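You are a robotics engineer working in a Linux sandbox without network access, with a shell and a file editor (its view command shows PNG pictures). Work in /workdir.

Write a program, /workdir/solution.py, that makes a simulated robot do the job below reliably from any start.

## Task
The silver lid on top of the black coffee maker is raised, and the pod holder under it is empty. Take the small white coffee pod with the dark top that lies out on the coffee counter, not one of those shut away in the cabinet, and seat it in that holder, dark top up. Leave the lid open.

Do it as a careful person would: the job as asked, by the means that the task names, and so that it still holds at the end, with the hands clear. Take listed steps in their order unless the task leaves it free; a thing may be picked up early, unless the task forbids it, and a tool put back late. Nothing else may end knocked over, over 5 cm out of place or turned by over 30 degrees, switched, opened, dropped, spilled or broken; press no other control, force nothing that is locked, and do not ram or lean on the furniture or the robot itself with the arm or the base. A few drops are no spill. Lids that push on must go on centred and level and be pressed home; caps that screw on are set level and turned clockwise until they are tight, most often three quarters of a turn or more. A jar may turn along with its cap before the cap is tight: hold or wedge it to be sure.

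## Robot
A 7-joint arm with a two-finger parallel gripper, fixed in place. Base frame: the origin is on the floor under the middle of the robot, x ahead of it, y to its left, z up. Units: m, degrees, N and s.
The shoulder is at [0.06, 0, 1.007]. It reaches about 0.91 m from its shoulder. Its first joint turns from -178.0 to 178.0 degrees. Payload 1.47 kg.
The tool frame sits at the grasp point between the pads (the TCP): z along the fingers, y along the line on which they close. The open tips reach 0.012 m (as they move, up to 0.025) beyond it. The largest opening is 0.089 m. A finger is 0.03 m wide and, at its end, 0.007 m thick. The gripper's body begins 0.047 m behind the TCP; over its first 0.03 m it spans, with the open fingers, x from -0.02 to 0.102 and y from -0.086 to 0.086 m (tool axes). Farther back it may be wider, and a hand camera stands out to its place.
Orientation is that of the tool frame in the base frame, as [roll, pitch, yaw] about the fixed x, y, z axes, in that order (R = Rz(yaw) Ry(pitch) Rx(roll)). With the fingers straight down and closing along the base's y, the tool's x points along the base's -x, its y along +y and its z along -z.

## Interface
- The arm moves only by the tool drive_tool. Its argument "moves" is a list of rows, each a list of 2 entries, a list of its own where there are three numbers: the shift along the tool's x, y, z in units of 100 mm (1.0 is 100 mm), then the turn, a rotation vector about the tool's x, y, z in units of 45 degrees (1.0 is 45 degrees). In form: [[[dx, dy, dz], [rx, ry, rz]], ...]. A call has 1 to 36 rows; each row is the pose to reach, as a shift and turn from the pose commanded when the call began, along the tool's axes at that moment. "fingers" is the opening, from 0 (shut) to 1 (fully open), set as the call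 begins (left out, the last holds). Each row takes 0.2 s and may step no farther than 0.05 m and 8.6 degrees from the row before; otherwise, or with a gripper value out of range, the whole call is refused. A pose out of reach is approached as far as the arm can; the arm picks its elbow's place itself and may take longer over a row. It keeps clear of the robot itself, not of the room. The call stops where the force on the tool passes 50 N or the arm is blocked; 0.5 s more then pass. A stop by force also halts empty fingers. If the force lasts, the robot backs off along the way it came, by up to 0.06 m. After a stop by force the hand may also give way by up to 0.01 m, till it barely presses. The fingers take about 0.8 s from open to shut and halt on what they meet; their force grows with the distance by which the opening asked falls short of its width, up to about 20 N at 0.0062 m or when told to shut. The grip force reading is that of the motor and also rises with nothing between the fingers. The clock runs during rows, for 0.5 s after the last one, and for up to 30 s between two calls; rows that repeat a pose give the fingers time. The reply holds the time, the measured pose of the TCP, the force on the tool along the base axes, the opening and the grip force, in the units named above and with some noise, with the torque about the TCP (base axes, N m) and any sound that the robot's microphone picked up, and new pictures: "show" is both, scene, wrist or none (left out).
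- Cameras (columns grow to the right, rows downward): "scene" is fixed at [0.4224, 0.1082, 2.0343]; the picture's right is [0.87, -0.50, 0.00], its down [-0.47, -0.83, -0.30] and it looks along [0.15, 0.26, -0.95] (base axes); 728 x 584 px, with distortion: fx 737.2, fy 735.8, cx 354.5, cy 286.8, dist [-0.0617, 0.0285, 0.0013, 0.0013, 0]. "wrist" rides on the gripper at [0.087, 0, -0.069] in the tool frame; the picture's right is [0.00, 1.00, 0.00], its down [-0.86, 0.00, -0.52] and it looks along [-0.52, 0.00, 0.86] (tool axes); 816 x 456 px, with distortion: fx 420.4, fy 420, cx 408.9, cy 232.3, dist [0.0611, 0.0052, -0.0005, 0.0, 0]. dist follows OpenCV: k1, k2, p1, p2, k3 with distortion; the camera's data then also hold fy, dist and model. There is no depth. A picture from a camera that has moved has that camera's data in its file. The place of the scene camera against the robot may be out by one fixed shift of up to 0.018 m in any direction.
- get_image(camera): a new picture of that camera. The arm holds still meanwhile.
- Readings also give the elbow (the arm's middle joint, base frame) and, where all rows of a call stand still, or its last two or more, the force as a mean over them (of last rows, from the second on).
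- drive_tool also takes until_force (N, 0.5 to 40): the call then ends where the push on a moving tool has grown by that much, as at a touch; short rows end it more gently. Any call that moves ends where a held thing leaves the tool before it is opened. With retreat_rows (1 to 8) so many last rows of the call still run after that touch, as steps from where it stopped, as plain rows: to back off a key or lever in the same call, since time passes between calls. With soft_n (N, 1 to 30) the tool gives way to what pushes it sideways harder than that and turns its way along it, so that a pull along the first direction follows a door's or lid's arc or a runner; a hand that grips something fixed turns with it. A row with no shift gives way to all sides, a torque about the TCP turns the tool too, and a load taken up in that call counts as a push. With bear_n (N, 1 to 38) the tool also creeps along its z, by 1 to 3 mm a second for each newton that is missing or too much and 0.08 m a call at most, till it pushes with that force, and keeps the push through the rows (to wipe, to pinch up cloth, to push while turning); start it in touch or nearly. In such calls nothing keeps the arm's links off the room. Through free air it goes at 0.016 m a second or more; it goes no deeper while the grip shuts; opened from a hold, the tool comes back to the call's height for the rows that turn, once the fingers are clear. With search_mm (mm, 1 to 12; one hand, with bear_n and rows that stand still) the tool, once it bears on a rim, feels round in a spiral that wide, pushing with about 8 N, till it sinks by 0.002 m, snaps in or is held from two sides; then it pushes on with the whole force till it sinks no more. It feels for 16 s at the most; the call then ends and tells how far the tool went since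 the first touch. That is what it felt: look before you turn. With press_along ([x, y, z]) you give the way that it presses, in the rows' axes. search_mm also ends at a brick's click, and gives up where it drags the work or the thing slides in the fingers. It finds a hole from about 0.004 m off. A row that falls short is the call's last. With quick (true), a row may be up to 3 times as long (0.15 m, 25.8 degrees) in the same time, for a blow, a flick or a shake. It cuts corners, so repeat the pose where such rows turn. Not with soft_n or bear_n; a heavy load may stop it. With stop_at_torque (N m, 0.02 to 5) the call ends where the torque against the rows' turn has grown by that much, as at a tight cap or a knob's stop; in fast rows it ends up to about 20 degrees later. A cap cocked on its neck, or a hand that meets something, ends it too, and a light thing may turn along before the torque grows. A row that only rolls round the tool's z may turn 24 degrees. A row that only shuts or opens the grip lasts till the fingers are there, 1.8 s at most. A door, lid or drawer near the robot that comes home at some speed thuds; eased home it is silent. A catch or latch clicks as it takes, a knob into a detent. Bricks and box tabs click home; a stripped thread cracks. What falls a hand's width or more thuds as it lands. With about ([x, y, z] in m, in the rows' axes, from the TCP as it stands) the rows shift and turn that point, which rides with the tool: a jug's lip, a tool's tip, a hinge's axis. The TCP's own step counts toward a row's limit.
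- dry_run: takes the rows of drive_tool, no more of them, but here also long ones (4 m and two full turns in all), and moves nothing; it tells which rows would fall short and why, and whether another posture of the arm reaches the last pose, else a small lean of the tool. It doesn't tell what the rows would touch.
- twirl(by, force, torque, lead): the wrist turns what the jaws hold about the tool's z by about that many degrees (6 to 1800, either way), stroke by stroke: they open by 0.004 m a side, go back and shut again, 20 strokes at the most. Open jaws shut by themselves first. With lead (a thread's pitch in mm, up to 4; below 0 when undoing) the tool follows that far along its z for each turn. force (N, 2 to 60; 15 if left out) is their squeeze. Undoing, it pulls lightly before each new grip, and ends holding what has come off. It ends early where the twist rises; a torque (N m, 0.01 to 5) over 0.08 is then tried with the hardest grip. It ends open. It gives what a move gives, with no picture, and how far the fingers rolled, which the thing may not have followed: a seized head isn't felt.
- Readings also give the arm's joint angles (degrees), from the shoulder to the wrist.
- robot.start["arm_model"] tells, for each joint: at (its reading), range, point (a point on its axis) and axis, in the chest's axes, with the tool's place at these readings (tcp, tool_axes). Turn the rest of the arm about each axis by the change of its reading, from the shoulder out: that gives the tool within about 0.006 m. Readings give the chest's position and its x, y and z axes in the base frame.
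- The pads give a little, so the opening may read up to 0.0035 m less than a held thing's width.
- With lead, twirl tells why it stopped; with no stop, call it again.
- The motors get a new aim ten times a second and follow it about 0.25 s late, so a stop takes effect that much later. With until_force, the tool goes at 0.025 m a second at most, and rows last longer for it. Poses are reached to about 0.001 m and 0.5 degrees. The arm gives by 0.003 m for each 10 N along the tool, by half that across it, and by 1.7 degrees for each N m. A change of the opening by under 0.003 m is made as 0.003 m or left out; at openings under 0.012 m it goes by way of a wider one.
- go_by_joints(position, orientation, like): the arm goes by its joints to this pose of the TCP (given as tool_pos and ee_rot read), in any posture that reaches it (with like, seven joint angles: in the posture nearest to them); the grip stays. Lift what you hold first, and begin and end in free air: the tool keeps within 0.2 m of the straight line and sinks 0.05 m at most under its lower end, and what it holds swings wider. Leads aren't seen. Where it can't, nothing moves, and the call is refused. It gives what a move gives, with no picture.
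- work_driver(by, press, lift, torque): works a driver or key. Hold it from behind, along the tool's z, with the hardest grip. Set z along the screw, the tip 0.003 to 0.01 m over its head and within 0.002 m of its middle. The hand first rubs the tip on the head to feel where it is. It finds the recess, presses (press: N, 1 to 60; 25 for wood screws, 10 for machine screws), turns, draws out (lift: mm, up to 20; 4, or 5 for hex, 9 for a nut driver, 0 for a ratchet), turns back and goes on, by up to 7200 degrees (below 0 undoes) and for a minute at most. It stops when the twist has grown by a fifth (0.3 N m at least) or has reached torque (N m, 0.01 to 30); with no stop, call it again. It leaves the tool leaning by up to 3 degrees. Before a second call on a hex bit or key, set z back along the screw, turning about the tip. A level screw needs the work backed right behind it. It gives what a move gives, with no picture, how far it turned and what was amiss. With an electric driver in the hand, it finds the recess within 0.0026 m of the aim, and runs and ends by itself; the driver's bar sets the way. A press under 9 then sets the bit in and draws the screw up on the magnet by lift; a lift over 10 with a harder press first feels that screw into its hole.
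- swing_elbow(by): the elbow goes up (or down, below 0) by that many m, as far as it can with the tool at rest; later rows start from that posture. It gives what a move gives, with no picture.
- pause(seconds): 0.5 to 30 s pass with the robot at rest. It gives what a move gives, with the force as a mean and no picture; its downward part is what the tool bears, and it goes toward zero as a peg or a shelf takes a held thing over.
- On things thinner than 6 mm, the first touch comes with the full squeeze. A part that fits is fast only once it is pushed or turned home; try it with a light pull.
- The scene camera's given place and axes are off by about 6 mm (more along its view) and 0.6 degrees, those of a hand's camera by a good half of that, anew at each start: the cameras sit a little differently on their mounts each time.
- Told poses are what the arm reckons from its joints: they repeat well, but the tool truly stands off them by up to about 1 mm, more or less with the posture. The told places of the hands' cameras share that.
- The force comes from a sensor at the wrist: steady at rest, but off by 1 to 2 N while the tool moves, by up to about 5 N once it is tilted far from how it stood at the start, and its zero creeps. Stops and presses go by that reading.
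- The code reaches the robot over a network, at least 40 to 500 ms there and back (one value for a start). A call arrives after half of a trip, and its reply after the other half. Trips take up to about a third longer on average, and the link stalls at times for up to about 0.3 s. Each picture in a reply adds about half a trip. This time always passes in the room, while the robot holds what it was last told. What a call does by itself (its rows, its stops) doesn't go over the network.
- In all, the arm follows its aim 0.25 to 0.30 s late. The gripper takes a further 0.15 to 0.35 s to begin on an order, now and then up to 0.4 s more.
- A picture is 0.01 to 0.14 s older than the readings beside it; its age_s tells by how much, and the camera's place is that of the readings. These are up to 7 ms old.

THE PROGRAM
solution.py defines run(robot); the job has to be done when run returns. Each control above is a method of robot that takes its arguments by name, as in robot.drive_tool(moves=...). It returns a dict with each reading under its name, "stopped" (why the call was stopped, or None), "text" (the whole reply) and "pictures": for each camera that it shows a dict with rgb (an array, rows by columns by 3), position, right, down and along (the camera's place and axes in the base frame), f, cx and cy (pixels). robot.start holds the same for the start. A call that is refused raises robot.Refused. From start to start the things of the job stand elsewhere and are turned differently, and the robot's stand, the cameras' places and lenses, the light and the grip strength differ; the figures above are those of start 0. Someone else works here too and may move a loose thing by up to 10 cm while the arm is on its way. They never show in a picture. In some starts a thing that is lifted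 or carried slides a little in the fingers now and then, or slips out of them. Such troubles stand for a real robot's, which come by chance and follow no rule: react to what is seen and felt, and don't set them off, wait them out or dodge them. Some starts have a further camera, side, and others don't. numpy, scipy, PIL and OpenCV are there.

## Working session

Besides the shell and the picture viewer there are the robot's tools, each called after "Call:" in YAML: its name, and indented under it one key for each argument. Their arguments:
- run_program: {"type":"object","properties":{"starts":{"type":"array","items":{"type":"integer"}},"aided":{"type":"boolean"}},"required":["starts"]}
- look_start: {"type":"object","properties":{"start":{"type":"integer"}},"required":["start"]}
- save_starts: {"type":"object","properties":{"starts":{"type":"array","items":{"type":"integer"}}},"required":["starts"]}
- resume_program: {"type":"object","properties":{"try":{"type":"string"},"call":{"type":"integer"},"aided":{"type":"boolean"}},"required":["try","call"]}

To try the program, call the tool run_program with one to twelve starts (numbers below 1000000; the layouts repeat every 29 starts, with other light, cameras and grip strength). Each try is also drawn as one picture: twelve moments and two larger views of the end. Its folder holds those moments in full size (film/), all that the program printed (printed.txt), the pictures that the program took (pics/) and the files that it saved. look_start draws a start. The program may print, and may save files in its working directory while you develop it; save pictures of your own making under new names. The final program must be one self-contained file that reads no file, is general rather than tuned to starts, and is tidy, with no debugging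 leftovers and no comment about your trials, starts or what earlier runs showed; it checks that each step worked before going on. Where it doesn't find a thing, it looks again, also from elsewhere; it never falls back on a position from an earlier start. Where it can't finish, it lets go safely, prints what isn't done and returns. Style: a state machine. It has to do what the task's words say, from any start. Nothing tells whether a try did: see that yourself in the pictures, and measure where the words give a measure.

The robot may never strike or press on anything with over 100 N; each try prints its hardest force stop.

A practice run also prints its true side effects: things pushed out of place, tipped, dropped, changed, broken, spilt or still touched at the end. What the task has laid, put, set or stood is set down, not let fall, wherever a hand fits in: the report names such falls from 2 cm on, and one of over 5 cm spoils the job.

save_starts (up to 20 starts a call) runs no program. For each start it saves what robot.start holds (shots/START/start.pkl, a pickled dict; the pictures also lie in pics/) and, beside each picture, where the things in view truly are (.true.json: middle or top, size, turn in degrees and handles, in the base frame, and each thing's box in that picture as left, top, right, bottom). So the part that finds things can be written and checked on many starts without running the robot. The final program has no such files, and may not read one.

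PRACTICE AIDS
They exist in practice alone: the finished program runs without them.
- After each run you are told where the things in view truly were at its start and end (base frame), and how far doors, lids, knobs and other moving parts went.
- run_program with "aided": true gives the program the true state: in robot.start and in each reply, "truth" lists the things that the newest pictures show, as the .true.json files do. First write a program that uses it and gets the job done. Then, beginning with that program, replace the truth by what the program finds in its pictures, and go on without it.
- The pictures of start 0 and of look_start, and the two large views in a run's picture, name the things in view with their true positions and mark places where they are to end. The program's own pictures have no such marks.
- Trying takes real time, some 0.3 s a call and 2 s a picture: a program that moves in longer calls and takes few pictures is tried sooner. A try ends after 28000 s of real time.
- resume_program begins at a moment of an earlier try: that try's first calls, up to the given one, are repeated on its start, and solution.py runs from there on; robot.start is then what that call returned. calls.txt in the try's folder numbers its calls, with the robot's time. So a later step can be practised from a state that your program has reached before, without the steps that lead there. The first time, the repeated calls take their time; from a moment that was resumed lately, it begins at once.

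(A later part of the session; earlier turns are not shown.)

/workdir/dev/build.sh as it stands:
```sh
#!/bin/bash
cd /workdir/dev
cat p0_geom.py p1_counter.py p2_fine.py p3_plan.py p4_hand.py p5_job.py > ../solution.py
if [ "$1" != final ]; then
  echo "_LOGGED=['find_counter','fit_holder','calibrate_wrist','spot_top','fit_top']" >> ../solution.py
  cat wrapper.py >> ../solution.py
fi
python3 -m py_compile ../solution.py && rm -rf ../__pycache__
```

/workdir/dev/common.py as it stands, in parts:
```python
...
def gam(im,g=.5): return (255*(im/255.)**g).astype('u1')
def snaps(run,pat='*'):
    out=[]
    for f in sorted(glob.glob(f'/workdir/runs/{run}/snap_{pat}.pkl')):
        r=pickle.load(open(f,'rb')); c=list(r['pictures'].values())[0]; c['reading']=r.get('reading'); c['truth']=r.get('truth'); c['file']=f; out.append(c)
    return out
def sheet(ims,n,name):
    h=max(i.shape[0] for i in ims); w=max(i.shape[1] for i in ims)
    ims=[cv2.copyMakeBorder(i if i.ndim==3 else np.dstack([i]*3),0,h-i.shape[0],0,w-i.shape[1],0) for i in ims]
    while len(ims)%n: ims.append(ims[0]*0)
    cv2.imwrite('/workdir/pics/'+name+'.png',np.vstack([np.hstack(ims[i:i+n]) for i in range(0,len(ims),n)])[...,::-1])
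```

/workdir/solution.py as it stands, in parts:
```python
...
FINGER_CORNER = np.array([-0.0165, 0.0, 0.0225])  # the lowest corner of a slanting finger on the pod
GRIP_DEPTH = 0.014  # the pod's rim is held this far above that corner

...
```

Call:
run_program:
  starts: [7,9,10,11,12,13,14,15,16,17,18,19]
  aided: true

```text
start 7: the program ran to its end; ended at 56 s after 35 calls; force stops 0; side effects: none; picture: runs/009_start7/film.png
truly, at the start (base frame, m): coffee pod middle [0.511, 0.215, 0.926], turned -146.0 degrees; pod holder top [0.723, 0.436, 1.2], turned -45.0 degrees; oven light switch middle [0.507, 0.05, 0.828], slid to -0.0 (shut 0.0, open 0.014); toothpick jar middle [0.382, 0.339, 0.953], turned -45.0 degrees
truly, at the end (base frame, m): coffee pod middle [0.722, 0.434, 1.216], turned -144.0 degrees; pod holder top [0.723, 0.436, 1.2], turned -45.0 degrees; coffee stop key middle [0.567, 0.482, 1.239], slid to -0.0 (shut 0.0, open 0.003); cup key middle [0.546, 0.503, 1.239], slid to -0.0 (shut 0.0, open 0.003); pot key middle [0.524, 0.524, 1.239], slid to -0.0 (shut 0.0, open 0.003); filter drawer middle [0.601, 0.528, 1.177], slid to 0.0 (shut 0.0, open 0.125); toothpick jar middle [0.382, 0.339, 0.953], turned -45.0 degrees; house rules magnet middle [0.254, 0.524, 1.455], turned 45.0 degrees; pod lid middle [0.761, 0.483, 1.323], turned to 85.0 degrees (shut 0.0, open 85.0); tall mug middle [0.296, 0.451, 0.974], turned -107.0 degrees
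truly, parts that move: oven light switch slides from 0 (shut) to 14 (open) mm: -0 at the start, -0 to -0 on the way, -0 at the end; coffee stop key slides from 0 (shut) to 3 (open) mm: -0 at the start, -0 to -0 on the way, -0 at the end; cup key slides from 0 (shut) to 3 (open) mm: -0 at the start, -0 to -0 on the way, -0 at the end; pot key slides from 0 (shut) to 3 (open) mm: -0 at the start, -0 to -0 on the way, -0 at the end; filter drawer slides from 0 (shut) to 125 (open) mm: 0 at the start, 0 to 0 on the way, 0 at the end; pod lid turns from 0 (shut) to 85 (open) degrees: 85 at the start, 85 to 85 on the way, 85 at the end; oven timer dial turns from 0 (shut) to 270 (open) degrees: 0 at the start, 0 to 0 on the way, 0 at the end; front left burner knob turns from 0 (shut) to 200 (open) degrees: 0 at the start, 0 to 0 on the way, 0 at the end
The pod is seated in the holder, dark top up.
[]

start 9: the program ran to its end; ended at 49 s after 34 calls; force stops 0; side effects: none; picture: runs/009_start9/film.png
truly, at the start (base frame, m): coffee pod middle [0.489, 0.141, 0.926], turned 26.0 degrees; toothpick jar middle [0.346, 0.233, 0.953], turned -45.0 degrees; oven light switch middle [0.471, -0.056, 0.828], slid to -0.0 (shut 0.0, open 0.014); front left burner knob middle [0.521, -0.108, 0.838], turned to 0.0 degrees (shut 0.0, open 200.0)
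truly, at the end (base frame, m): coffee pod middle [0.685, 0.329, 1.216], turned 21.0 degrees; coffee stop key middle [0.531, 0.376, 1.239], slid to -0.0 (shut 0.0, open 0.003); cup key middle [0.51, 0.397, 1.239], slid to -0.0 (shut 0.0, open 0.003); pot key middle [0.489, 0.418, 1.239], slid to -0.0 (shut 0.0, open 0.003); filter drawer middle [0.566, 0.422, 1.177], slid to 0.0 (shut 0.0, open 0.125); toothpick jar middle [0.346, 0.233, 0.953], turned -45.0 degrees; house rules magnet middle [0.219, 0.418, 1.455], turned 45.0 degrees; pod lid middle [0.726, 0.377, 1.323], turned to 85.0 degrees (shut 0.0, open 85.0); tall mug middle [0.261, 0.345, 0.974], turned -107.0 degrees; mug middle [0.376, 0.412, 0.961], turned -70.0 degrees
truly, parts that move: oven light switch slides from 0 (shut) to 14 (open) mm: -0 at the start, -0 to -0 on the way, -0 at the end; front left burner knob turns from 0 (shut) to 200 (open) degrees: 0 at the start, 0 to 0 on the way, 0 at the end; coffee stop key slides from 0 (shut) to 3 (open) mm: -0 at the start, -0 to -0 on the way, -0 at the end; cup key slides from 0 (shut) to 3 (open) mm: -0 at the start, -0 to -0 on the way, -0 at the end; pot key slides from 0 (shut) to 3 (open) mm: -0 at the start, -0 to -0 on the way, -0 at the end; filter drawer slides from 0 (shut) to 125 (open) mm: 0 at the start, 0 to 0 on the way, 0 at the end; pod lid turns from 0 (shut) to 85 (open) degrees: 85 at the start, 85 to 85 on the way, 85 at the end; oven timer dial turns from 0 (shut) to 270 (open) degrees: 0 at the start, 0 to 0 on the way, 0 at the end
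The pod is seated in the holder, dark top up.
[]

start 10: the program ran to its end; ended at 73 s after 48 calls; force stops 0; side effects: none; picture: runs/009_start10/film.png
truly, at the start (base frame, m): coffee pod middle [0.574, 0.264, 0.926], turned 179.0 degrees; pod holder top [0.723, 0.436, 1.2], turned -45.0 degrees; toothpick jar middle [0.382, 0.339, 0.953], turned -45.0 degrees; oven light switch middle [0.507, 0.05, 0.828], slid to -0.0 (shut 0.0, open 0.014)
truly, at the end (base frame, m): 
truly, parts that move: oven light switch slides from 0 (shut) to 14 (open) mm: -0 at the start, -0 to -0 on the way, -0 at the end; coffee stop key slides from 0 (shut) to 3 (open) mm: -0 at the start, -0 to -0 on the way, -0 at the end; cup key slides from 0 (shut) to 3 (open) mm: -0 at the start, -0 to -0 on the way, -0 at the end; pot key slides from 0 (shut) to 3 (open) mm: -0 at the start, -0 to -0 on the way, -0 at the end; filter drawer slides from 0 (shut) to 125 (open) mm: 0 at the start, 0 to 0 on the way, 0 at the end; pod lid turns from 0 (shut) to 85 (open) degrees: 85 at the start, 85 to 85 on the way, 85 at the end; oven timer dial turns from 0 (shut) to 270 (open) degrees: 0 at the start, 0 to 0 on the way, 0 at the end; front left burner knob turns from 0 (shut) to 200 (open) degrees: 0 at the start, 0 to 0 on the way, 0 at the end
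Not done: the pod is not seated in the holder, because the pod was not found on the counter.
['carry[the pod slipped out of the fingers]', 'carry[the pod slipped out of the fingers]', 'find_pod[the pod was not found on the counter]', 'give_up[the pod was not found on the counter]']

start 11: the program ran to its end; ended at 59 s after 34 calls; force stops 0; side effects: none; picture: runs/009_start11/film.png
truly, at the start (base frame, m): coffee pod middle [0.449, 0.265, 0.926], turned 15.0 degrees; pod holder top [0.687, 0.4, 1.2], turned -45.0 degrees; toothpick jar middle [0.346, 0.304, 0.953], turned -45.0 degrees; oven light switch middle [0.471, 0.014, 0.828], slid to -0.0 (shut 0.0, open 0.014); front left burner knob middle [0.521, -0.038, 0.838], turned to 0.0 degrees (shut 0.0, open 200.0)
truly, at the end (base frame, m): coffee pod middle [0.689, 0.4, 1.216], turned 0.0 degrees; pod holder top [0.687, 0.4, 1.2], turned -45.0 degrees; coffee stop key middle [0.531, 0.447, 1.239], slid to -0.0 (shut 0.0, open 0.003); cup key middle [0.51, 0.468, 1.239], slid to -0.0 (shut 0.0, open 0.003); pot key middle [0.489, 0.489, 1.239], slid to -0.0 (shut 0.0, open 0.003); filter drawer middle [0.566, 0.492, 1.177], slid to 0.0 (shut 0.0, open 0.125); toothpick jar middle [0.346, 0.304, 0.953], turned -45.0 degrees; pod lid middle [0.726, 0.447, 1.323], turned to 85.0 degrees (shut 0.0, open 85.0); house rules magnet middle [0.219, 0.488, 1.455], turned 45.0 degrees; tall mug middle [0.261, 0.416, 0.974], turned -107.0 degrees
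truly, parts that move: oven light switch slides from 0 (shut) to 14 (open) mm: -0 at the start, -0 to -0 on the way, -0 at the end; front left burner knob turns from 0 (shut) to 200 (open) degrees: 0 at the start, 0 to 0 on the way, 0 at the end; coffee stop key slides from 0 (shut) to 3 (open) mm: -0 at the start, -0 to -0 on the way, -0 at the end; cup key slides from 0 (shut) to 3 (open) mm: -0 at the start, -0 to -0 on the way, -0 at the end; pot key slides from 0 (shut) to 3 (open) mm: -0 at the start, -0 to -0 on the way, -0 at the end; filter drawer slides from 0 (shut) to 125 (open) mm: 0 at the start, 0 to 0 on the way, 0 at the end; pod lid turns from 0 (shut) to 85 (open) degrees: 85 at the start, 85 to 85 on the way, 85 at the end; oven timer dial turns from 0 (shut) to 270 (open) degrees: 0 at the start, 0 to 0 on the way, 0 at the end
The pod is seated in the holder, dark top up.
[]

start 12: the program ran to its end; ended at 85 s after 51 calls; force stops 0; side effects: none; picture: runs/009_start12/film.png
truly, at the start (base frame, m): coffee pod middle [0.556, 0.186, 0.926], turned 40.0 degrees; pod holder top [0.723, 0.436, 1.2], turned -45.0 degrees; oven light switch middle [0.507, 0.05, 0.828], slid to -0.0 (shut 0.0, open 0.014)
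truly, at the end (base frame, m): coffee pod middle [0.72, 0.434, 1.216], turned 54.0 degrees; pod holder top [0.723, 0.436, 1.2], turned -45.0 degrees; coffee stop key middle [0.567, 0.482, 1.239], slid to -0.0 (shut 0.0, open 0.003); cup key middle [0.546, 0.503, 1.239], slid to -0.0 (shut 0.0, open 0.003); pot key middle [0.524, 0.524, 1.239], slid to -0.0 (shut 0.0, open 0.003); filter drawer middle [0.601, 0.528, 1.177], slid to 0.0 (shut 0.0, open 0.125); toothpick jar middle [0.382, 0.339, 0.953], turned -45.0 degrees; pod lid middle [0.761, 0.483, 1.323], turned to 85.0 degrees (shut 0.0, open 85.0); house rules magnet middle [0.254, 0.524, 1.455], turned 45.0 degrees; tall mug middle [0.296, 0.451, 0.974], turned -107.0 degrees
truly, parts that move: oven light switch slides from 0 (shut) to 14 (open) mm: -0 at the start, -0 to -0 on the way, -0 at the end; coffee stop key slides from 0 (shut) to 3 (open) mm: -0 at the start, -0 to -0 on the way, -0 at the end; cup key slides from 0 (shut) to 3 (open) mm: -0 at the start, -0 to -0 on the way, -0 at the end; pot key slides from 0 (shut) to 3 (open) mm: -0 at the start, -0 to -0 on the way, -0 at the end; filter drawer slides from 0 (shut) to 125 (open) mm: 0 at the start, 0 to 0 on the way, 0 at the end; pod lid turns from 0 (shut) to 85 (open) degrees: 85 at the start, 85 to 85 on the way, 85 at the end; oven timer dial turns from 0 (shut) to 270 (open) degrees: 0 at the start, 0 to 0 on the way, 0 at the end; front left burner knob turns from 0 (shut) to 200 (open) degrees: 0 at the start, 0 to 0 on the way, 0 at the end
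The pod is seated in the holder, dark top up.
['carry[the pod slipped out of the fingers]']

start 13: the program ran to its end; ended at 54 s after 32 calls; force stops 0; side effects: pod on the floor; picture: runs/009_start13/film.png
truly, at the start (base frame, m): coffee pod middle [0.417, 0.245, 0.926], turned -34.0 degrees; pod holder top [0.652, 0.365, 1.2], turned -45.0 degrees; toothpick jar middle [0.311, 0.269, 0.953], turned -45.0 degrees; oven light switch middle [0.436, -0.021, 0.828], slid to -0.0 (shut 0.0, open 0.014); front left burner knob middle [0.486, -0.073, 0.838], turned to 0.0 degrees (shut 0.0, open 200.0); coffee stop key middle [0.496, 0.411, 1.239], slid to -0.0 (shut 0.0, open 0.003); front left burner grate middle [0.656, -0.006, 0.932], turned -45.0 degrees
truly, at the end (base frame, m): coffee pod middle [0.038, -0.441, 0.017], turned 52.0 degrees; pod holder top [0.652, 0.365, 1.2], turned -45.0 degrees; coffee stop key middle [0.496, 0.411, 1.239], slid to -0.0 (shut 0.0, open 0.003); cup key middle [0.475, 0.432, 1.239], slid to -0.0 (shut 0.0, open 0.003); toothpick jar middle [0.311, 0.269, 0.953], turned -45.0 degrees; front left burner grate middle [0.656, -0.006, 0.932], turned -45.0 degrees; pot key middle [0.454, 0.454, 1.239], slid to -0.0 (shut 0.0, open 0.003); filter drawer middle [0.531, 0.457, 1.177], slid to 0.0 (shut 0.0, open 0.125); pod lid middle [0.691, 0.412, 1.323], turned to 85.0 degrees (shut 0.0, open 85.0); oven light switch middle [0.436, -0.021, 0.828], slid to -0.0 (shut 0.0, open 0.014); front left burner knob middle [0.486, -0.073, 0.838], turned to 0.0 degrees (shut 0.0, open 200.0); coffee carafe middle [0.538, 0.462, 1.011], turned 55.0 degrees; tall mug middle [0.226, 0.38, 0.974], turned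 -107.0 degrees
truly, parts that move: oven light switch slides from 0 (shut) to 14 (open) mm: -0 at the start, -0 to -0 on the way, -0 at the end; front left burner knob turns from 0 (shut) to 200 (open) degrees: 0 at the start, 0 to 0 on the way, 0 at the end; coffee stop key slides from 0 (shut) to 3 (open) mm: -0 at the start, -0 to -0 on the way, -0 at the end; cup key slides from 0 (shut) to 3 (open) mm: -0 at the start, -0 to -0 on the way, -0 at the end; pot key slides from 0 (shut) to 3 (open) mm: -0 at the start, -0 to -0 on the way, -0 at the end; filter drawer slides from 0 (shut) to 125 (open) mm: 0 at the start, 0 to 0 on the way, 0 at the end; pod lid turns from 0 (shut) to 85 (open) degrees: 85 at the start, 85 to 85 on the way, 85 at the end; oven timer dial turns from 0 (shut) to 270 (open) degrees: 0 at the start, 0 to 0 on the way, 0 at the end
Not done: the pod is not seated in the holder, because the pod was not found on the counter.
['carry[the pod slipped out of the fingers]', 'find_pod[the pod was not found on the counter]', 'give_up[the pod was not found on the counter]']

start 14: the program ran to its end; ended at 57 s after 34 calls; force stops 0; side effects: none; picture: runs/009_start14/film.png
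truly, at the start (base frame, m): coffee pod middle [0.555, 0.206, 0.926], turned 123.0 degrees; pod holder top [0.723, 0.365, 1.2], turned -45.0 degrees; toothpick jar middle [0.382, 0.269, 0.953], turned -45.0 degrees; oven light switch middle [0.507, -0.021, 0.828], slid to -0.0 (shut 0.0, open 0.014)
truly, at the end (base frame, m): coffee pod middle [0.722, 0.362, 1.216], turned 150.0 degrees; pod holder top [0.723, 0.365, 1.2], turned -45.0 degrees; coffee stop key middle [0.567, 0.411, 1.239], slid to -0.0 (shut 0.0, open 0.003); cup key middle [0.546, 0.432, 1.239], slid to -0.0 (shut 0.0, open 0.003); pot key middle [0.524, 0.454, 1.239], slid to -0.0 (shut 0.0, open 0.003); filter drawer middle [0.601, 0.457, 1.177], slid to 0.0 (shut 0.0, open 0.125); toothpick jar middle [0.382, 0.269, 0.953], turned -45.0 degrees; house rules magnet middle [0.254, 0.453, 1.455], turned 45.0 degrees; pod lid middle [0.761, 0.412, 1.323], turned to 85.0 degrees (shut 0.0, open 85.0); tall mug middle [0.296, 0.38, 0.974], turned -107.0 degrees; mug middle [0.412, 0.447, 0.961], turned -70.0 degrees
truly, parts that move: oven light switch slides from 0 (shut) to 14 (open) mm: -0 at the start, -0 to -0 on the way, -0 at the end; coffee stop key slides from 0 (shut) to 3 (open) mm: -0 at the start, -0 to -0 on the way, -0 at the end; cup key slides from 0 (shut) to 3 (open) mm: -0 at the start, -0 to -0 on the way, -0 at the end; pot key slides from 0 (shut) to 3 (open) mm: -0 at the start, -0 to -0 on the way, -0 at the end; filter drawer slides from 0 (shut) to 125 (open) mm: 0 at the start, 0 to 0 on the way, 0 at the end; pod lid turns from 0 (shut) to 85 (open) degrees: 85 at the start, 85 to 85 on the way, 85 at the end; oven timer dial turns from 0 (shut) to 270 (open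) degrees: 0 at the start, 0 to 0 on the way, 0 at the end; front left burner knob turns from 0 (shut) to 200 (open) degrees: 0 at the start, 0 to 0 on the way, 0 at the end
The pod is seated in the holder, dark top up.
[]

start 15: the program ran to its end; ended at 54 s after 35 calls; force stops 0; side effects: none; picture: runs/009_start15/film.png
truly, at the start (base frame, m): coffee pod middle [0.501, 0.212, 0.926], turned 61.0 degrees; pod holder top [0.723, 0.436, 1.2], turned -45.0 degrees; oven light switch middle [0.507, 0.05, 0.828], slid to -0.0 (shut 0.0, open 0.014); toothpick jar middle [0.382, 0.339, 0.953], turned -45.0 degrees
truly, at the end (base frame, m): coffee pod middle [0.721, 0.435, 1.216], turned 58.0 degrees; pod holder top [0.723, 0.436, 1.2], turned -45.0 degrees; coffee stop key middle [0.567, 0.482, 1.239], slid to -0.0 (shut 0.0, open 0.003); cup key middle [0.546, 0.503, 1.239], slid to -0.0 (shut 0.0, open 0.003); pot key middle [0.524, 0.524, 1.239], slid to -0.0 (shut 0.0, open 0.003); filter drawer middle [0.601, 0.528, 1.177], slid to 0.0 (shut 0.0, open 0.125); toothpick jar middle [0.382, 0.339, 0.953], turned -45.0 degrees; house rules magnet middle [0.254, 0.524, 1.455], turned 45.0 degrees; pod lid middle [0.761, 0.483, 1.323], turned to 85.0 degrees (shut 0.0, open 85.0); tall mug middle [0.296, 0.451, 0.974], turned -107.0 degrees; mug middle [0.412, 0.518, 0.961], turned -70.0 degrees
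truly, parts that move: oven light switch slides from 0 (shut) to 14 (open) mm: -0 at the start, -0 to -0 on the way, -0 at the end; coffee stop key slides from 0 (shut) to 3 (open) mm: -0 at the start, -0 to -0 on the way, -0 at the end; cup key slides from 0 (shut) to 3 (open) mm: -0 at the start, -0 to -0 on the way, -0 at the end; pot key slides from 0 (shut) to 3 (open) mm: -0 at the start, -0 to -0 on the way, -0 at the end; filter drawer slides from 0 (shut) to 125 (open) mm: 0 at the start, 0 to 0 on the way, 0 at the end; pod lid turns from 0 (shut) to 85 (open) degrees: 85 at the start, 85 to 85 on the way, 85 at the end; oven timer dial turns from 0 (shut) to 270 (open) degrees: 0 at the start, 0 to 0 on the way, 0 at the end; front left burner knob turns from 0 (shut) to 200 (open) degrees: 0 at the start, 0 to 0 on the way, 0 at the end
The pod is seated in the holder, dark top up.
[]

start 16: the program ran to its end; ended at 62 s after 34 calls; force stops 0; side effects: none; picture: runs/009_start16/film.png
truly, at the start (base frame, m): coffee pod middle [0.433, 0.317, 0.926], turned 119.0 degrees; pod holder top [0.687, 0.4, 1.2], turned -45.0 degrees; toothpick jar middle [0.346, 0.304, 0.953], turned -45.0 degrees; oven light switch middle [0.471, 0.014, 0.828], slid to -0.0 (shut 0.0, open 0.014); front left burner knob middle [0.521, -0.038, 0.838], turned to 0.0 degrees (shut 0.0, open 200.0)
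truly, at the end (base frame, m): coffee pod middle [0.686, 0.398, 1.216], turned 53.0 degrees; pod holder top [0.687, 0.4, 1.2], turned -45.0 degrees; coffee stop key middle [0.531, 0.447, 1.239], slid to -0.0 (shut 0.0, open 0.003); cup key middle [0.51, 0.468, 1.239], slid to -0.0 (shut 0.0, open 0.003); pot key middle [0.489, 0.489, 1.239], slid to -0.0 (shut 0.0, open 0.003); filter drawer middle [0.566, 0.492, 1.177], slid to 0.0 (shut 0.0, open 0.125); toothpick jar middle [0.346, 0.304, 0.953], turned -45.0 degrees; house rules magnet middle [0.219, 0.488, 1.455], turned 45.0 degrees; pod lid middle [0.726, 0.447, 1.323], turned to 85.0 degrees (shut 0.0, open 85.0); tall mug middle [0.261, 0.416, 0.974], turned -107.0 degrees; mug middle [0.376, 0.482, 0.961], turned -70.0 degrees
truly, parts that move: oven light switch slides from 0 (shut) to 14 (open) mm: -0 at the start, -0 to -0 on the way, -0 at the end; front left burner knob turns from 0 (shut) to 200 (open) degrees: 0 at the start, 0 to 0 on the way, 0 at the end; coffee stop key slides from 0 (shut) to 3 (open) mm: -0 at the start, -0 to -0 on the way, -0 at the end; cup key slides from 0 (shut) to 3 (open) mm: -0 at the start, -0 to -0 on the way, -0 at the end; pot key slides from 0 (shut) to 3 (open) mm: -0 at the start, -0 to -0 on the way, -0 at the end; filter drawer slides from 0 (shut) to 125 (open) mm: 0 at the start, 0 to 0 on the way, 0 at the end; pod lid turns from 0 (shut) to 85 (open) degrees: 85 at the start, 85 to 85 on the way, 85 at the end; oven timer dial turns from 0 (shut) to 270 (open) degrees: 0 at the start, 0 to 0 on the way, 0 at the end
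The pod is seated in the holder, dark top up.
[]

start 17: the program ran to its end; ended at 50 s after 34 calls; force stops 0; side effects: none; picture: runs/009_start17/film.png
truly, at the start (base frame, m): coffee pod middle [0.413, 0.366, 0.926], turned 19.0 degrees; pod holder top [0.617, 0.4, 1.2], turned -45.0 degrees; front left burner grate middle [0.621, 0.03, 0.932], turned -45.0 degrees; coffee stop key middle [0.461, 0.447, 1.239], slid to -0.0 (shut 0.0, open 0.003); front left burner knob middle [0.45, -0.038, 0.838], turned to 0.0 degrees (shut 0.0, open 200.0); toothpick jar middle [0.276, 0.304, 0.953], turned -45.0 degrees; oven light switch middle [0.401, 0.014, 0.828], slid to -0.0 (shut 0.0, open 0.014); cup key middle [0.439, 0.468, 1.239], slid to -0.0 (shut 0.0, open 0.003); back left burner knob middle [0.508, -0.095, 0.838], turned to 0.0 degrees (shut 0.0, open 200.0); pot key middle [0.418, 0.489, 1.239], slid to -0.0 (shut 0.0, open 0.003); filter drawer middle [0.495, 0.492, 1.177], slid to 0.0 (shut 0.0, open 0.125)
truly, at the end (base frame, m): coffee pod middle [0.615, 0.398, 1.216], turned -16.0 degrees; pod holder top [0.617, 0.4, 1.2], turned -45.0 degrees; coffee stop key middle [0.461, 0.447, 1.239], slid to -0.0 (shut 0.0, open 0.003); cup key middle [0.439, 0.468, 1.239], slid to -0.0 (shut 0.0, open 0.003); pot key middle [0.418, 0.489, 1.239], slid to -0.0 (shut 0.0, open 0.003); filter drawer middle [0.495, 0.492, 1.177], slid to 0.0 (shut 0.0, open 0.125); toothpick jar middle [0.276, 0.304, 0.953], turned -45.0 degrees; pod lid middle [0.655, 0.447, 1.323], turned to 85.0 degrees (shut 0.0, open 85.0); house rules magnet middle [0.148, 0.488, 1.455], turned 45.0 degrees; tall mug middle [0.19, 0.416, 0.974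], turned -107.0 degrees
truly, parts that move: coffee stop key slides from 0 (shut) to 3 (open) mm: -0 at the start, -0 to -0 on the way, -0 at the end; front left burner knob turns from 0 (shut) to 200 (open) degrees: 0 at the start, 0 to 0 on the way, 0 at the end; oven light switch slides from 0 (shut) to 14 (open) mm: -0 at the start, -0 to -0 on the way, -0 at the end; cup key slides from 0 (shut) to 3 (open) mm: -0 at the start, -0 to -0 on the way, -0 at the end; back left burner knob turns from 0 (shut) to 200 (open) degrees: 0 at the start, 0 to 0 on the way, 0 at the end; pot key slides from 0 (shut) to 3 (open) mm: -0 at the start, -0 to -0 on the way, -0 at the end; filter drawer slides from 0 (shut) to 125 (open) mm: 0 at the start, 0 to 0 on the way, 0 at the end; pod lid turns from 0 (shut) to 85 (open) degrees: 85 at the start, 85 to 85 on the way, 85 at the end
The pod is seated in the holder, dark top up.
[]

start 18: the program ran to its end; ended at 64 s after 35 calls; force stops 0; side effects: none; picture: runs/009_start18/film.png
truly, at the start (base frame, m): coffee pod middle [0.597, 0.296, 0.926], turned 58.0 degrees; toothpick jar middle [0.382, 0.339, 0.953], turned -45.0 degrees; oven light switch middle [0.507, 0.05, 0.828], slid to -0.0 (shut 0.0, open 0.014)
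truly, at the end (base frame, m): coffee pod middle [0.725, 0.437, 1.216], turned 73.0 degrees; coffee stop key middle [0.567, 0.482, 1.239], slid to -0.0 (shut 0.0, open 0.003); cup key middle [0.546, 0.503, 1.239], slid to -0.0 (shut 0.0, open 0.003); pot key middle [0.524, 0.524, 1.239], slid to -0.0 (shut 0.0, open 0.003); filter drawer middle [0.601, 0.528, 1.177], slid to 0.0 (shut 0.0, open 0.125); toothpick jar middle [0.382, 0.339, 0.953], turned -45.0 degrees; pod lid middle [0.761, 0.483, 1.323], turned to 85.0 degrees (shut 0.0, open 85.0); house rules magnet middle [0.254, 0.524, 1.455], turned 45.0 degrees; tall mug middle [0.296, 0.451, 0.974], turned -107.0 degrees
truly, parts that move: oven light switch slides from 0 (shut) to 14 (open) mm: -0 at the start, -0 to -0 on the way, -0 at the end; coffee stop key slides from 0 (shut) to 3 (open) mm: -0 at the start, -0 to -0 on the way, -0 at the end; cup key slides from 0 (shut) to 3 (open) mm: -0 at the start, -0 to -0 on the way, -0 at the end; pot key slides from 0 (shut) to 3 (open) mm: -0 at the start, -0 to -0 on the way, -0 at the end; filter drawer slides from 0 (shut) to 125 (open) mm: 0 at the start, 0 to 0 on the way, 0 at the end; pod lid turns from 0 (shut) to 85 (open) degrees: 85 at the start, 85 to 85 on the way, 85 at the end; oven timer dial turns from 0 (shut) to 270 (open) degrees: 0 at the start, 0 to 0 on the way, 0 at the end
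The pod is seated in the holder, dark top up.
[]

start 19: the program ran to its end; ended at 64 s after 34 calls; force stops 0; side effects: none; picture: runs/009_start19/film.png
truly, at the start (base frame, m): coffee pod middle [0.561, 0.124, 0.926], turned -174.0 degrees; pod holder top [0.723, 0.365, 1.2], turned -45.0 degrees; toothpick jar middle [0.382, 0.269, 0.953], turned -45.0 degrees; tall mug middle [0.296, 0.38, 0.974], turned -107.0 degrees; coffee stop key middle [0.567, 0.411, 1.239], slid to -0.0 (shut 0.0, open 0.003); cup key middle [0.546, 0.432, 1.239], slid to -0.0 (shut 0.0, open 0.003); pot key middle [0.524, 0.454, 1.239], slid to -0.0 (shut 0.0, open 0.003); house rules magnet middle [0.254, 0.453, 1.455], turned 45.0 degrees
truly, at the end (base frame, m): coffee pod middle [0.723, 0.366, 1.216], turned 162.0 degrees; pod holder top [0.723, 0.365, 1.2], turned -45.0 degrees; coffee stop key middle [0.567, 0.411, 1.239], slid to -0.0 (shut 0.0, open 0.003); cup key middle [0.546, 0.432, 1.239], slid to -0.0 (shut 0.0, open 0.003); pot key middle [0.524, 0.454, 1.239], slid to -0.0 (shut 0.0, open 0.003); filter drawer middle [0.601, 0.457, 1.177], slid to 0.0 (shut 0.0, open 0.125); toothpick jar middle [0.382, 0.269, 0.953], turned -45.0 degrees; pod lid middle [0.761, 0.412, 1.323], turned to 85.0 degrees (shut 0.0, open 85.0); house rules magnet middle [0.254, 0.453, 1.455], turned 45.0 degrees; tall mug middle [0.296, 0.38, 0.974], turned -107.0 degrees
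truly, parts that move: coffee stop key slides from 0 (shut) to 3 (open) mm: -0 at the start, -0 to -0 on the way, -0 at the end; cup key slides from 0 (shut) to 3 (open) mm: -0 at the start, -0 to -0 on the way, -0 at the end; pot key slides from 0 (shut) to 3 (open) mm: -0 at the start, -0 to -0 on the way, -0 at the end; filter drawer slides from 0 (shut) to 125 (open) mm: 0 at the start, 0 to 0 on the way, 0 at the end; pod lid turns from 0 (shut) to 85 (open) degrees: 85 at the start, 85 to 85 on the way, 85 at the end; oven timer dial turns from 0 (shut) to 270 (open) degrees: 0 at the start, 0 to 0 on the way, 0 at the end; oven light switch slides from 0 (shut) to 14 (open) mm: -0 at the start, -0 to -0 on the way, -0 at the end; front left burner knob turns from 0 (shut) to 200 (open) degrees: 0 at the start, 0 to 0 on the way, 0 at the end
The pod is seated in the holder, dark top up.
[]
```

```bash
cd /workdir/runs; for s in 10 12 13; do echo "== $s"; sed -n '/^GRIP/,$p' 009_start$s/log.txt | grep -v -e spot_top -e calibrate -e "dry " | sed -E 's/ q \[.*elb \[[^]]*\]//' | cut -c1-300 | head -42; done
```

```text
== 10
GRIP
   20 t 29.6 [0.568, 0.2616, 0.9549] [-180.0, -59.2, 27.7] F [0.3, 0.1, -0.4] gap 0.0699 0.0 
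   21 t 31.6 [0.5671, 0.2612, 0.955] [-180.0, -59.2, 27.7] F [0.2, 0.1, -0.2] gap 0.0471 18.5 
CARRY
   22 t 33.1 [0.5563, 0.2541, 0.9996] [-179.8, -58.7, 27.5] F [-0.1, 0.5, -0.7] gap 0.0423 0.1 stopped in row 5: the held thing left the tool; the commanded pose is now the measured one
   trouble: the pod slipped out of the fingers
   held ([-0.0063, 0.0, 0.0123], [0.8572, 0.0, -0.515]) ('F', [0.7229, 0.4362], np.float64(-44.3))
BACK_OFF
   23 t 35.1 [0.5563, 0.2541, 0.9996] [-179.8, -58.7, 27.5] F [0.2, 0.2, -0.3] gap 0.0704 0.0 
   24 t 37.3 [0.5242, 0.2376, 1.1147] [-179.8, -58.7, 27.5] F [0.3, 0.0, -0.5] gap 0.0704 0.0 
FIND_POD
   25 t 40.1 [0.5224, 0.0729, 1.1408] [180.0, -56.9, 90.7] F [0.2, 0.1, 0.0] gap 0.0888 0.1 
   26 snap 7 wrist [([0.552, 0.255, 0.926], 0)]
      fit_top ([0.5489, 0.263, 0.9358], [0.0096, 0.0063, 0.9999]) 0.0s
   grasp -18 31 holder tilt 31 [-0.0007, -0.2492, 0.943]
APPROACH
   28 t 43.6 [0.4981, 0.2326, 1.1139] [-179.5, -58.6, 27.3] F [0.1, 0.3, -0.4] gap 0.0888 0.0 
   29 snap 8 wrist [([0.552, 0.255, 0.926], 0)]
      fit_top ([0.5538, 0.2577, 0.9374], [-0.0042, 0.0059, 1.0]) 0.0s
   30 t 46.4 [0.5336, 0.2474, 1.0011] [179.7, -58.9, 28.3] F [-0.2, -0.1, -0.2] gap 0.0699 0.1 
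   31 snap 9 wrist [([0.552, 0.255, 0.926], 0)]
      fit_top ([0.5519, 0.2556, 0.942], [-0.0105, -0.0149, 0.9998]) 0.0s
   32 t 49.2 [0.5458, 0.2516, 0.9536] [179.7, -58.8, 28.2] F [0.4, -0.4, -0.5] gap 0.0699 0.1 
   33 snap 10 wrist [([0.552, 0.255, 0.926], 0)]
      fit_top ([0.5518, 0.2551, 0.9428], [0.0046, -0.006, 1.0]) 0.0s
GRIP
   34 t 50.2 [0.5453, 0.2514, 0.9548] [179.7, -58.8, 28.2] F [0.2, 0.1, -0.3] gap 0.0699 0.1 
   35 t 52.4 [0.5453, 0.2515, 0.9549] [179.7, -58.8, 28.2] F [0.2, 0.0, -0.1] gap 0.0476 17.7 
CARRY
   36 t 54.0 [0.5322, 0.2451, 0.9997] [-179.4, -59.2, 27.5] F [0.2, 0.0, -0.6] gap 0.0476 18.2 
   37 snap 11 wrist [([0.539, 0.249, 0.971], 1)]
      fit_top ([0.539, 0.2486, 0.9881], [-0.0024, 0.0028, 1.0]) 0.0s
   38 t 55.7 [0.5118, 0.2333, 1.0796] [-179.8, -59.1, 27.6] F [0.1, 0.2, -0.2] gap 0.0428 0.0 stopped in row 4: the held thing left the tool; the commanded pose is now the measured one
   trouble: the pod slipped out of the fingers
   held ([-0.006, 0.0001, 0.0125], [0.8571, -0.0046, -0.5151]) ('F', [0.7229, 0.4362], np.float64(-44.3))
BACK_OFF
   39 t 57.7 [0.5118, 0.2332, 1.0796] [-179.8, -59.1, 27.6] F [0.2, 0.0, -0.2] gap 0.0697 0.1 
   40 t 58.8 [0.5013, 0.2287, 1.1142] [-179.8, -59.0, 27.5] F [0.2, 0.4, -0.5] gap 0.0699 0.1 
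FIND_POD
   41 t 61.6 [0.5221, 0.0733, 1.1405] [179.6, -56.9, 91.1] F [-0.1, 0.2, -0.1] gap 0.0888 0.0 
   42 snap 12 wrist []
      fit_top None 0.1s
== 12
GRIP
   20 t 34.1 [0.5501, 0.183, 0.9543] [179.9, -58.8, 20.4] F [-1.1, 0.1, 0.4] gap 0.0699 0.1 
   21 t 36.4 [0.5502, 0.1834, 0.9544] [179.9, -58.8, 20.6] F [-1.2, 0.1, 0.1] gap 0.0477 16.9 
CARRY
   22 t 38.2 [0.537, 0.178, 1.0004] [180.0, -58.8, 20.6] F [-1.2, 0.1, -0.2] gap 0.0477 16.4 
   23 snap 7 wrist [([0.544, 0.18, 0.972], 0)]
      fit_top ([0.5438, 0.1804, 0.9886], [0.0243, 0.0235, 0.9994]) 0.0s
   24 t 40.4 [0.5069, 0.1668, 1.1003] [180.0, -59.0, 20.4] F [-1.1, -0.3, 0.3] gap 0.0428 0.2 stopped in row 5: the held thing left the tool; the commanded pose is now the measured one
   trouble: the pod slipped out of the fingers
   held ([-0.0064, 0.0002, 0.0123], [0.8723, -0.0135, -0.4888]) ('F', [0.7237, 0.4359], np.float64(-44.6))
BACK_OFF
   25 t 42.4 [0.5068, 0.1673, 1.1006] [-179.9, -59.1, 20.4] F [-1.2, 0.0, 0.1] gap 0.0699 0.2 
   26 t 43.4 [0.5032, 0.1648, 1.1139] [180.0, -59.1, 20.4] F [-1.0, 0.0, 0.2] gap 0.0699 0.1 
FIND_POD
   27 t 46.7 [0.5218, 0.0736, 1.1399] [179.8, -56.8, 90.7] F [-0.9, -0.4, 0.1] gap 0.0887 0.0 
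   28 snap 8 wrist [([0.532, 0.184, 0.926], 0)]
      fit_top ([0.5327, 0.1865, 0.9355], [-0.0176, 0.0302, 0.9994]) 0.0s
   grasp -9 31 holder tilt 31 [0.0407, -0.314, 0.943]
APPROACH
   30 t 50.8 [0.4861, 0.1506, 1.1145] [-180.0, -59.1, 36.2] F [-1.3, 0.0, 0.3] gap 0.0887 0.1 
   31 snap 9 wrist [([0.532, 0.184, 0.926], 0)]
      fit_top ([0.5338, 0.184, 0.9365], [0.0208, 0.0289, 0.9994]) 0.0s
   32 t 53.8 [0.5157, 0.1706, 1.0006] [179.9, -59.2, 36.4] F [-1.3, -0.1, 0.2] gap 0.0699 0.0 
   33 snap 10 wrist [([0.532, 0.184, 0.926], 0)]
      fit_top ([0.5321, 0.1838, 0.9417], [-0.0011, 0.0189, 0.9998]) 0.0s
   34 t 57.1 [0.5257, 0.1795, 0.9551] [180.0, -59.1, 36.3] F [-1.3, 0.2, 0.1] gap 0.0699 0.1 
   35 snap 11 wrist [([0.532, 0.184, 0.926], 0)]
      fit_top ([0.5321, 0.184, 0.9428], [0.02, 0.0222, 0.9996]) 0.0s
GRIP
   36 t 58.6 [0.5261, 0.1797, 0.9544] [180.0, -59.1, 36.3] F [-1.4, 0.0, 0.0] gap 0.0699 0.0 
   37 t 61.1 [0.5257, 0.1796, 0.9546] [180.0, -59.1, 36.4] F [-1.4, 0.3, 0.1] gap 0.0477 18.7 
CARRY
   38 t 63.0 [0.515, 0.1722, 0.999] [179.9, -59.1, 36.4] F [-1.3, 0.3, -0.1] gap 0.0477 17.6 
   39 snap 12 wrist [([0.521, 0.175, 0.971], 0)]
      fit_top ([0.5209, 0.1752, 0.9879], [0.0284, 0.0296, 0.9992]) 0.0s
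   40 t 67.5 [0.5843, 0.2934, 1.3208] [-179.9, -58.7, 45.2] F [-1.4, 0.3, -0.2] gap 0.0477 18.4 
   41 snap 13 wrist [([0.589, 0.298, 1.293], 0)]
      fit_top ([0.5891, 0.2981, 1.3093], [0.0266, 0.0152, 0.9995]) 0.0s
      fit_holder (('F', [0.7236, 0.4357], np.float64(-44.4)), 1.235, 1.0422) 0.0s
   held ([-0.0064, 0.0001, 0.0117], [0.8715, 0.0081, -0.4904]) ('F', [0.7236, 0.4357], np.float64(-44.5))
INSERT
   42 t 71.8 [0.7184, 0.4304, 1.286] [179.9, -60.5, 45.4] F [-1.3, 0.1, 0.0] gap 0.0471 17.6 
== 13
GRIP
   19 t 29.8 [0.4159, 0.239, 0.9554] [179.6, -56.1, 79.7] F [-0.3, -0.2, -0.6] gap 0.0699 0.0 
   20 t 32.1 [0.416, 0.2393, 0.9555] [179.6, -56.1, 79.7] F [-0.3, -0.1, -0.5] gap 0.0476 18.1 
CARRY
   21 t 34.5 [0.4142, 0.2269, 1.0002] [-179.7, -55.8, 78.9] F [0.1, 0.0, -0.5] gap 0.0473 15.6 
   22 snap 7 wrist [([0.415, 0.233, 0.97], 1)]
      fit_top ([0.4153, 0.2341, 0.9865], [0.0038, 0.0335, 0.9994]) 0.0s
   23 t 37.5 [0.453, 0.2077, 1.2047] [-179.9, -55.9, 64.4] F [-0.2, -0.2, -0.8] gap 0.0429 0.0 stopped in row 10: the held thing left the tool; the commanded pose is now the measured one heard=thud
   trouble: the pod slipped out of the fingers
   held ([-0.0073, -0.0003, 0.0137], [0.847, -0.0032, -0.5316]) ('F', [0.6521, 0.3667], np.float64(-44.3))
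BACK_OFF
   24 t 39.6 [0.4528, 0.2077, 1.2047] [-179.9, -56.0, 64.5] F [-0.1, -0.6, -0.8] gap 0.0696 0.0  heard=thud
FIND_POD
   25 t 42.0 [0.452, 0.0037, 1.1393] [-179.8, -57.2, 90.8] F [0.8, 0.2, -0.5] gap 0.0887 0.1 
   26 snap 8 wrist [([0.038, -0.441, 0.017], 180)]
   27 t 45.2 [0.3438, 0.1645, 1.2005] [179.9, -39.9, 45.5] F [-0.1, -0.5, -0.3] gap 0.0887 0.0 
   28 snap 9 wrist [([0.038, -0.441, 0.017], 180)]
   29 t 49.3 [0.528, 0.0969, 1.1802] [179.8, -44.9, 121.1] F [-0.1, 0.1, 0.0] gap 0.0887 0.0 
   30 snap 10 wrist [([0.038, -0.441, 0.017], 180)]
      fit_top None 0.0s
   31 t 54.0 [0.4574, 0.0955, 1.2193] [-179.8, -34.9, 25.6] F [-0.4, -0.4, -0.2] gap 0.0887 0.1 
   32 snap 11 wrist [([0.038, -0.441, 0.017], 180)]
   trouble: the pod was not found on the counter
   grasp 34 34 holder tilt 34 [-0.0836, -0.2504, 0.943]
GIVE_UP
   trouble: the pod was not found on the counter
SEQ ['find_counter', 'turn_hand', 'find_holder', 'find_pod', 'approach', 'grip', 'carry[the pod slipped out of the fingers]', 'back_off', 'find_pod[the pod was not found on the counter]', 'give_up[the pod was not found on the counter]']
```

```bash
cd /workdir/runs; sed -n '/^GRIP/,$p' 009_start10/log.txt | grep snap | tail -4; cd ../dev; python3 -c "
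from common import *
a=snaps('009_start10','*wrist*')[11:]+snaps('009_start13','*wrist*')[7:]
sheet([cv2.resize(gam(c['rgb'],.7),None,fx=.6,fy=.6,interpolation=cv2.INTER_AREA) for c in a[:6]],3,'t')"; ls ../runs/009_start10/film; grep -A1 -h "snap.*" ../runs/00[89]*/log.txt | grep -c snap; grep -h "held" ../runs/00[89]*/log.txt | cut -c1-70 | uniq
```

```text
   42 snap 12 wrist []
   44 snap 13 wrist []
   46 snap 14 wrist []
   48 snap 15 wrist []
00_0s.png
01_9s.png
02_15s.png
03_20s.png
04_26s.png
05_32s.png
06_44s.png
07_49s.png
08_56s.png
09_62s.png
10_69s.png
11_73s.png
256
   held ([-0.0052, 0.0003, 0.0112], [0.9673, 0.0024, -0.2538]) ('F', [
   held ([-0.0058, -0.0005, 0.0121], [0.8545, 0.0167, -0.5192]) ('F', 
   held ([-0.0064, -0.0001, 0.0132], [0.8482, 0.0147, -0.5295]) ('F', 
   held ([-0.0051, 0.0003, 0.0107], [0.9515, 0.0071, -0.3075]) ('F', [
   held ([-0.0106, -0.0006, 0.0149], [0.8976, 0.0056, -0.4408]) ('F', 
   held ([-0.0065, -0.0002, 0.0129], [0.8607, 0.029, -0.5083]) ('F', [
   held ([-0.0056, -0.0003, 0.0119], [0.9324, 0.0105, -0.3613]) ('F', 
   22 t 33.1 [0.5563, 0.2541, 0.9996] [-179.8, -58.7, 27.5] F [-0.1, 0
   held ([-0.0063, 0.0, 0.0123], [0.8572, 0.0, -0.515]) ('F', [0.7229,
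   38 t 55.7 [0.5118, 0.2333, 1.0796] [-179.8, -59.1, 27.6] F [0.1, 0.
   held ([-0.006, 0.0001, 0.0125], [0.8571, -0.0046, -0.5151]) ('F', [
   held ([-0.0107, 0.0001, 0.0153], [0.8391, 0.0231, -0.5435]) ('F', [
   24 t 40.4 [0.5069, 0.1668, 1.1003] [180.0, -59.0, 20.4] F [-1.1, -0
   held ([-0.0064, 0.0002, 0.0123], [0.8723, -0.0135, -0.4888]) ('F', 
   held ([-0.0064, 0.0001, 0.0117], [0.8715, 0.0081, -0.4904]) ('F', [
   23 t 37.5 [0.453, 0.2077, 1.2047] [-179.9, -55.9, 64.4] F [-0.2, -0
   held ([-0.0073, -0.0003, 0.0137], [0.847, -0.0032, -0.5316]) ('F', 
   held ([-0.0072, -0.0006, 0.014], [0.8505, 0.0158, -0.5257]) ('F', [
   held ([-0.0057, -0.0002, 0.0118], [0.8706, 0.0259, -0.4913]) ('F', 
   held ([-0.0118, -0.0006, 0.0147], [0.848, 0.016, -0.5297]) ('F', [0
   held ([-0.0059, -0.0005, 0.012], [0.8562, 0.0226, -0.5161]) ('F', [
   held ([-0.0053, 0.0004, 0.0118], [0.8742, 0.0185, -0.4852]) ('F', [
   held ([-0.0064, -0.0002, 0.0127], [0.8512, 0.0252, -0.5243]) ('F', 
   held ([-0.0065, 0.0002, 0.012], [0.8666, 0.0228, -0.4984]) ('F', [0
   held ([-0.0055, 0.0001, 0.0118], [0.8562, 0.0323, -0.5156]) ('F', [
```

View /workdir/pics/t.png

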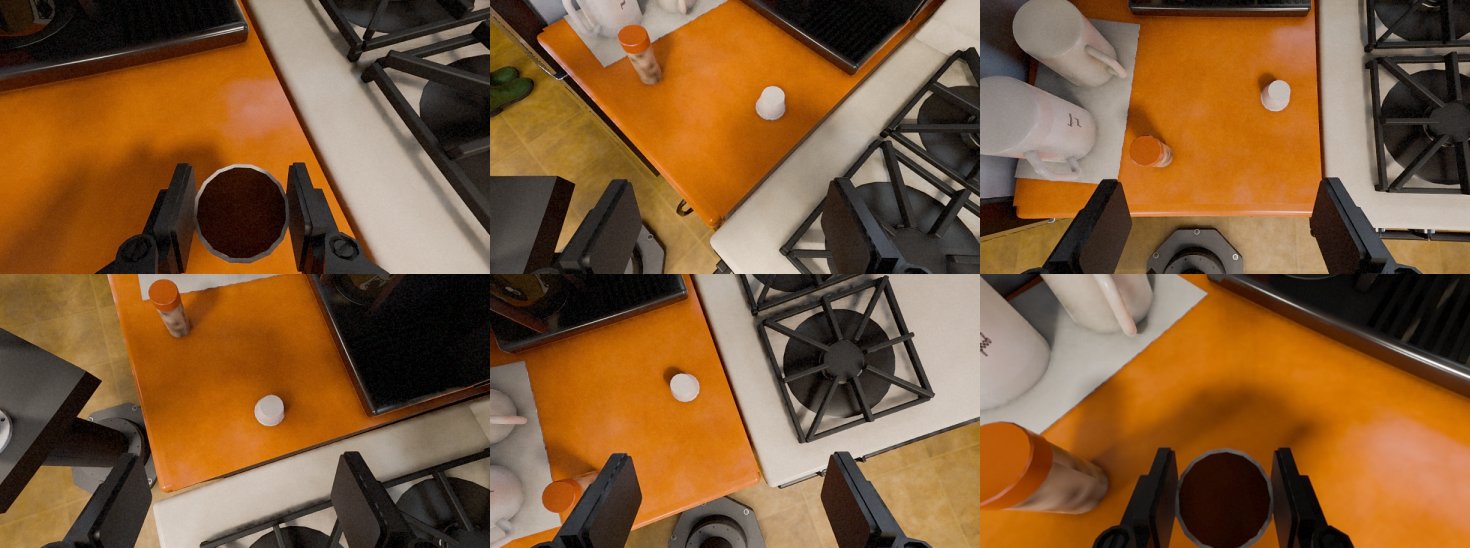

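View /workdir/runs/009_start10/film.png

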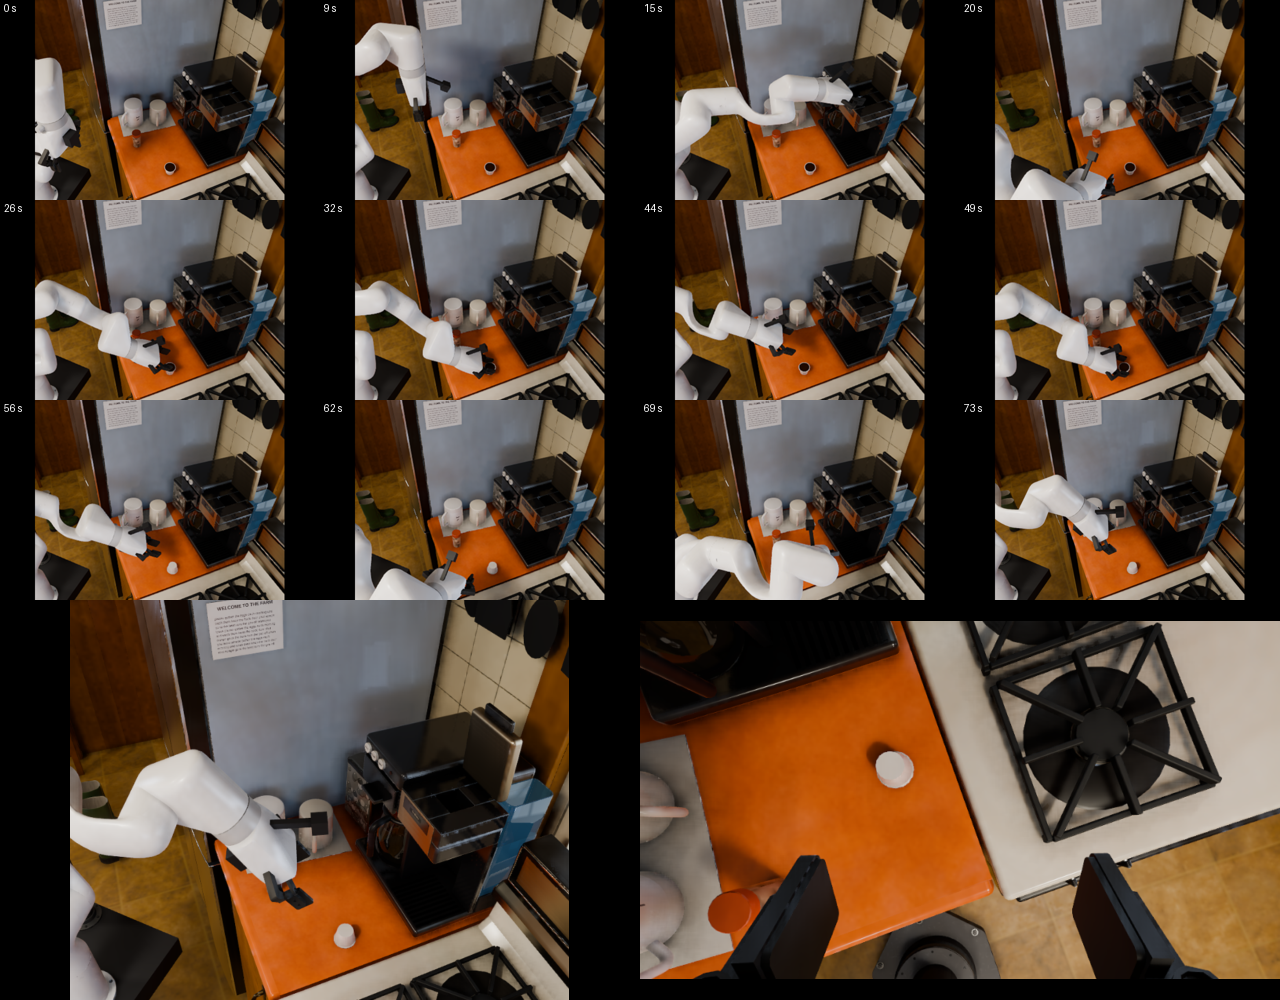

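```bash
cd /workdir/dev && ./build.sh && sed -i 's/^GRIP_DEPTH = 0.014/GRIP_DEPTH = 0.027/' ../solution.py && grep -n "^GRIP_DEPTH" ../solution.py
```

```text
336:GRIP_DEPTH = 0.027  # the pod's rim is held this far above that corner
```

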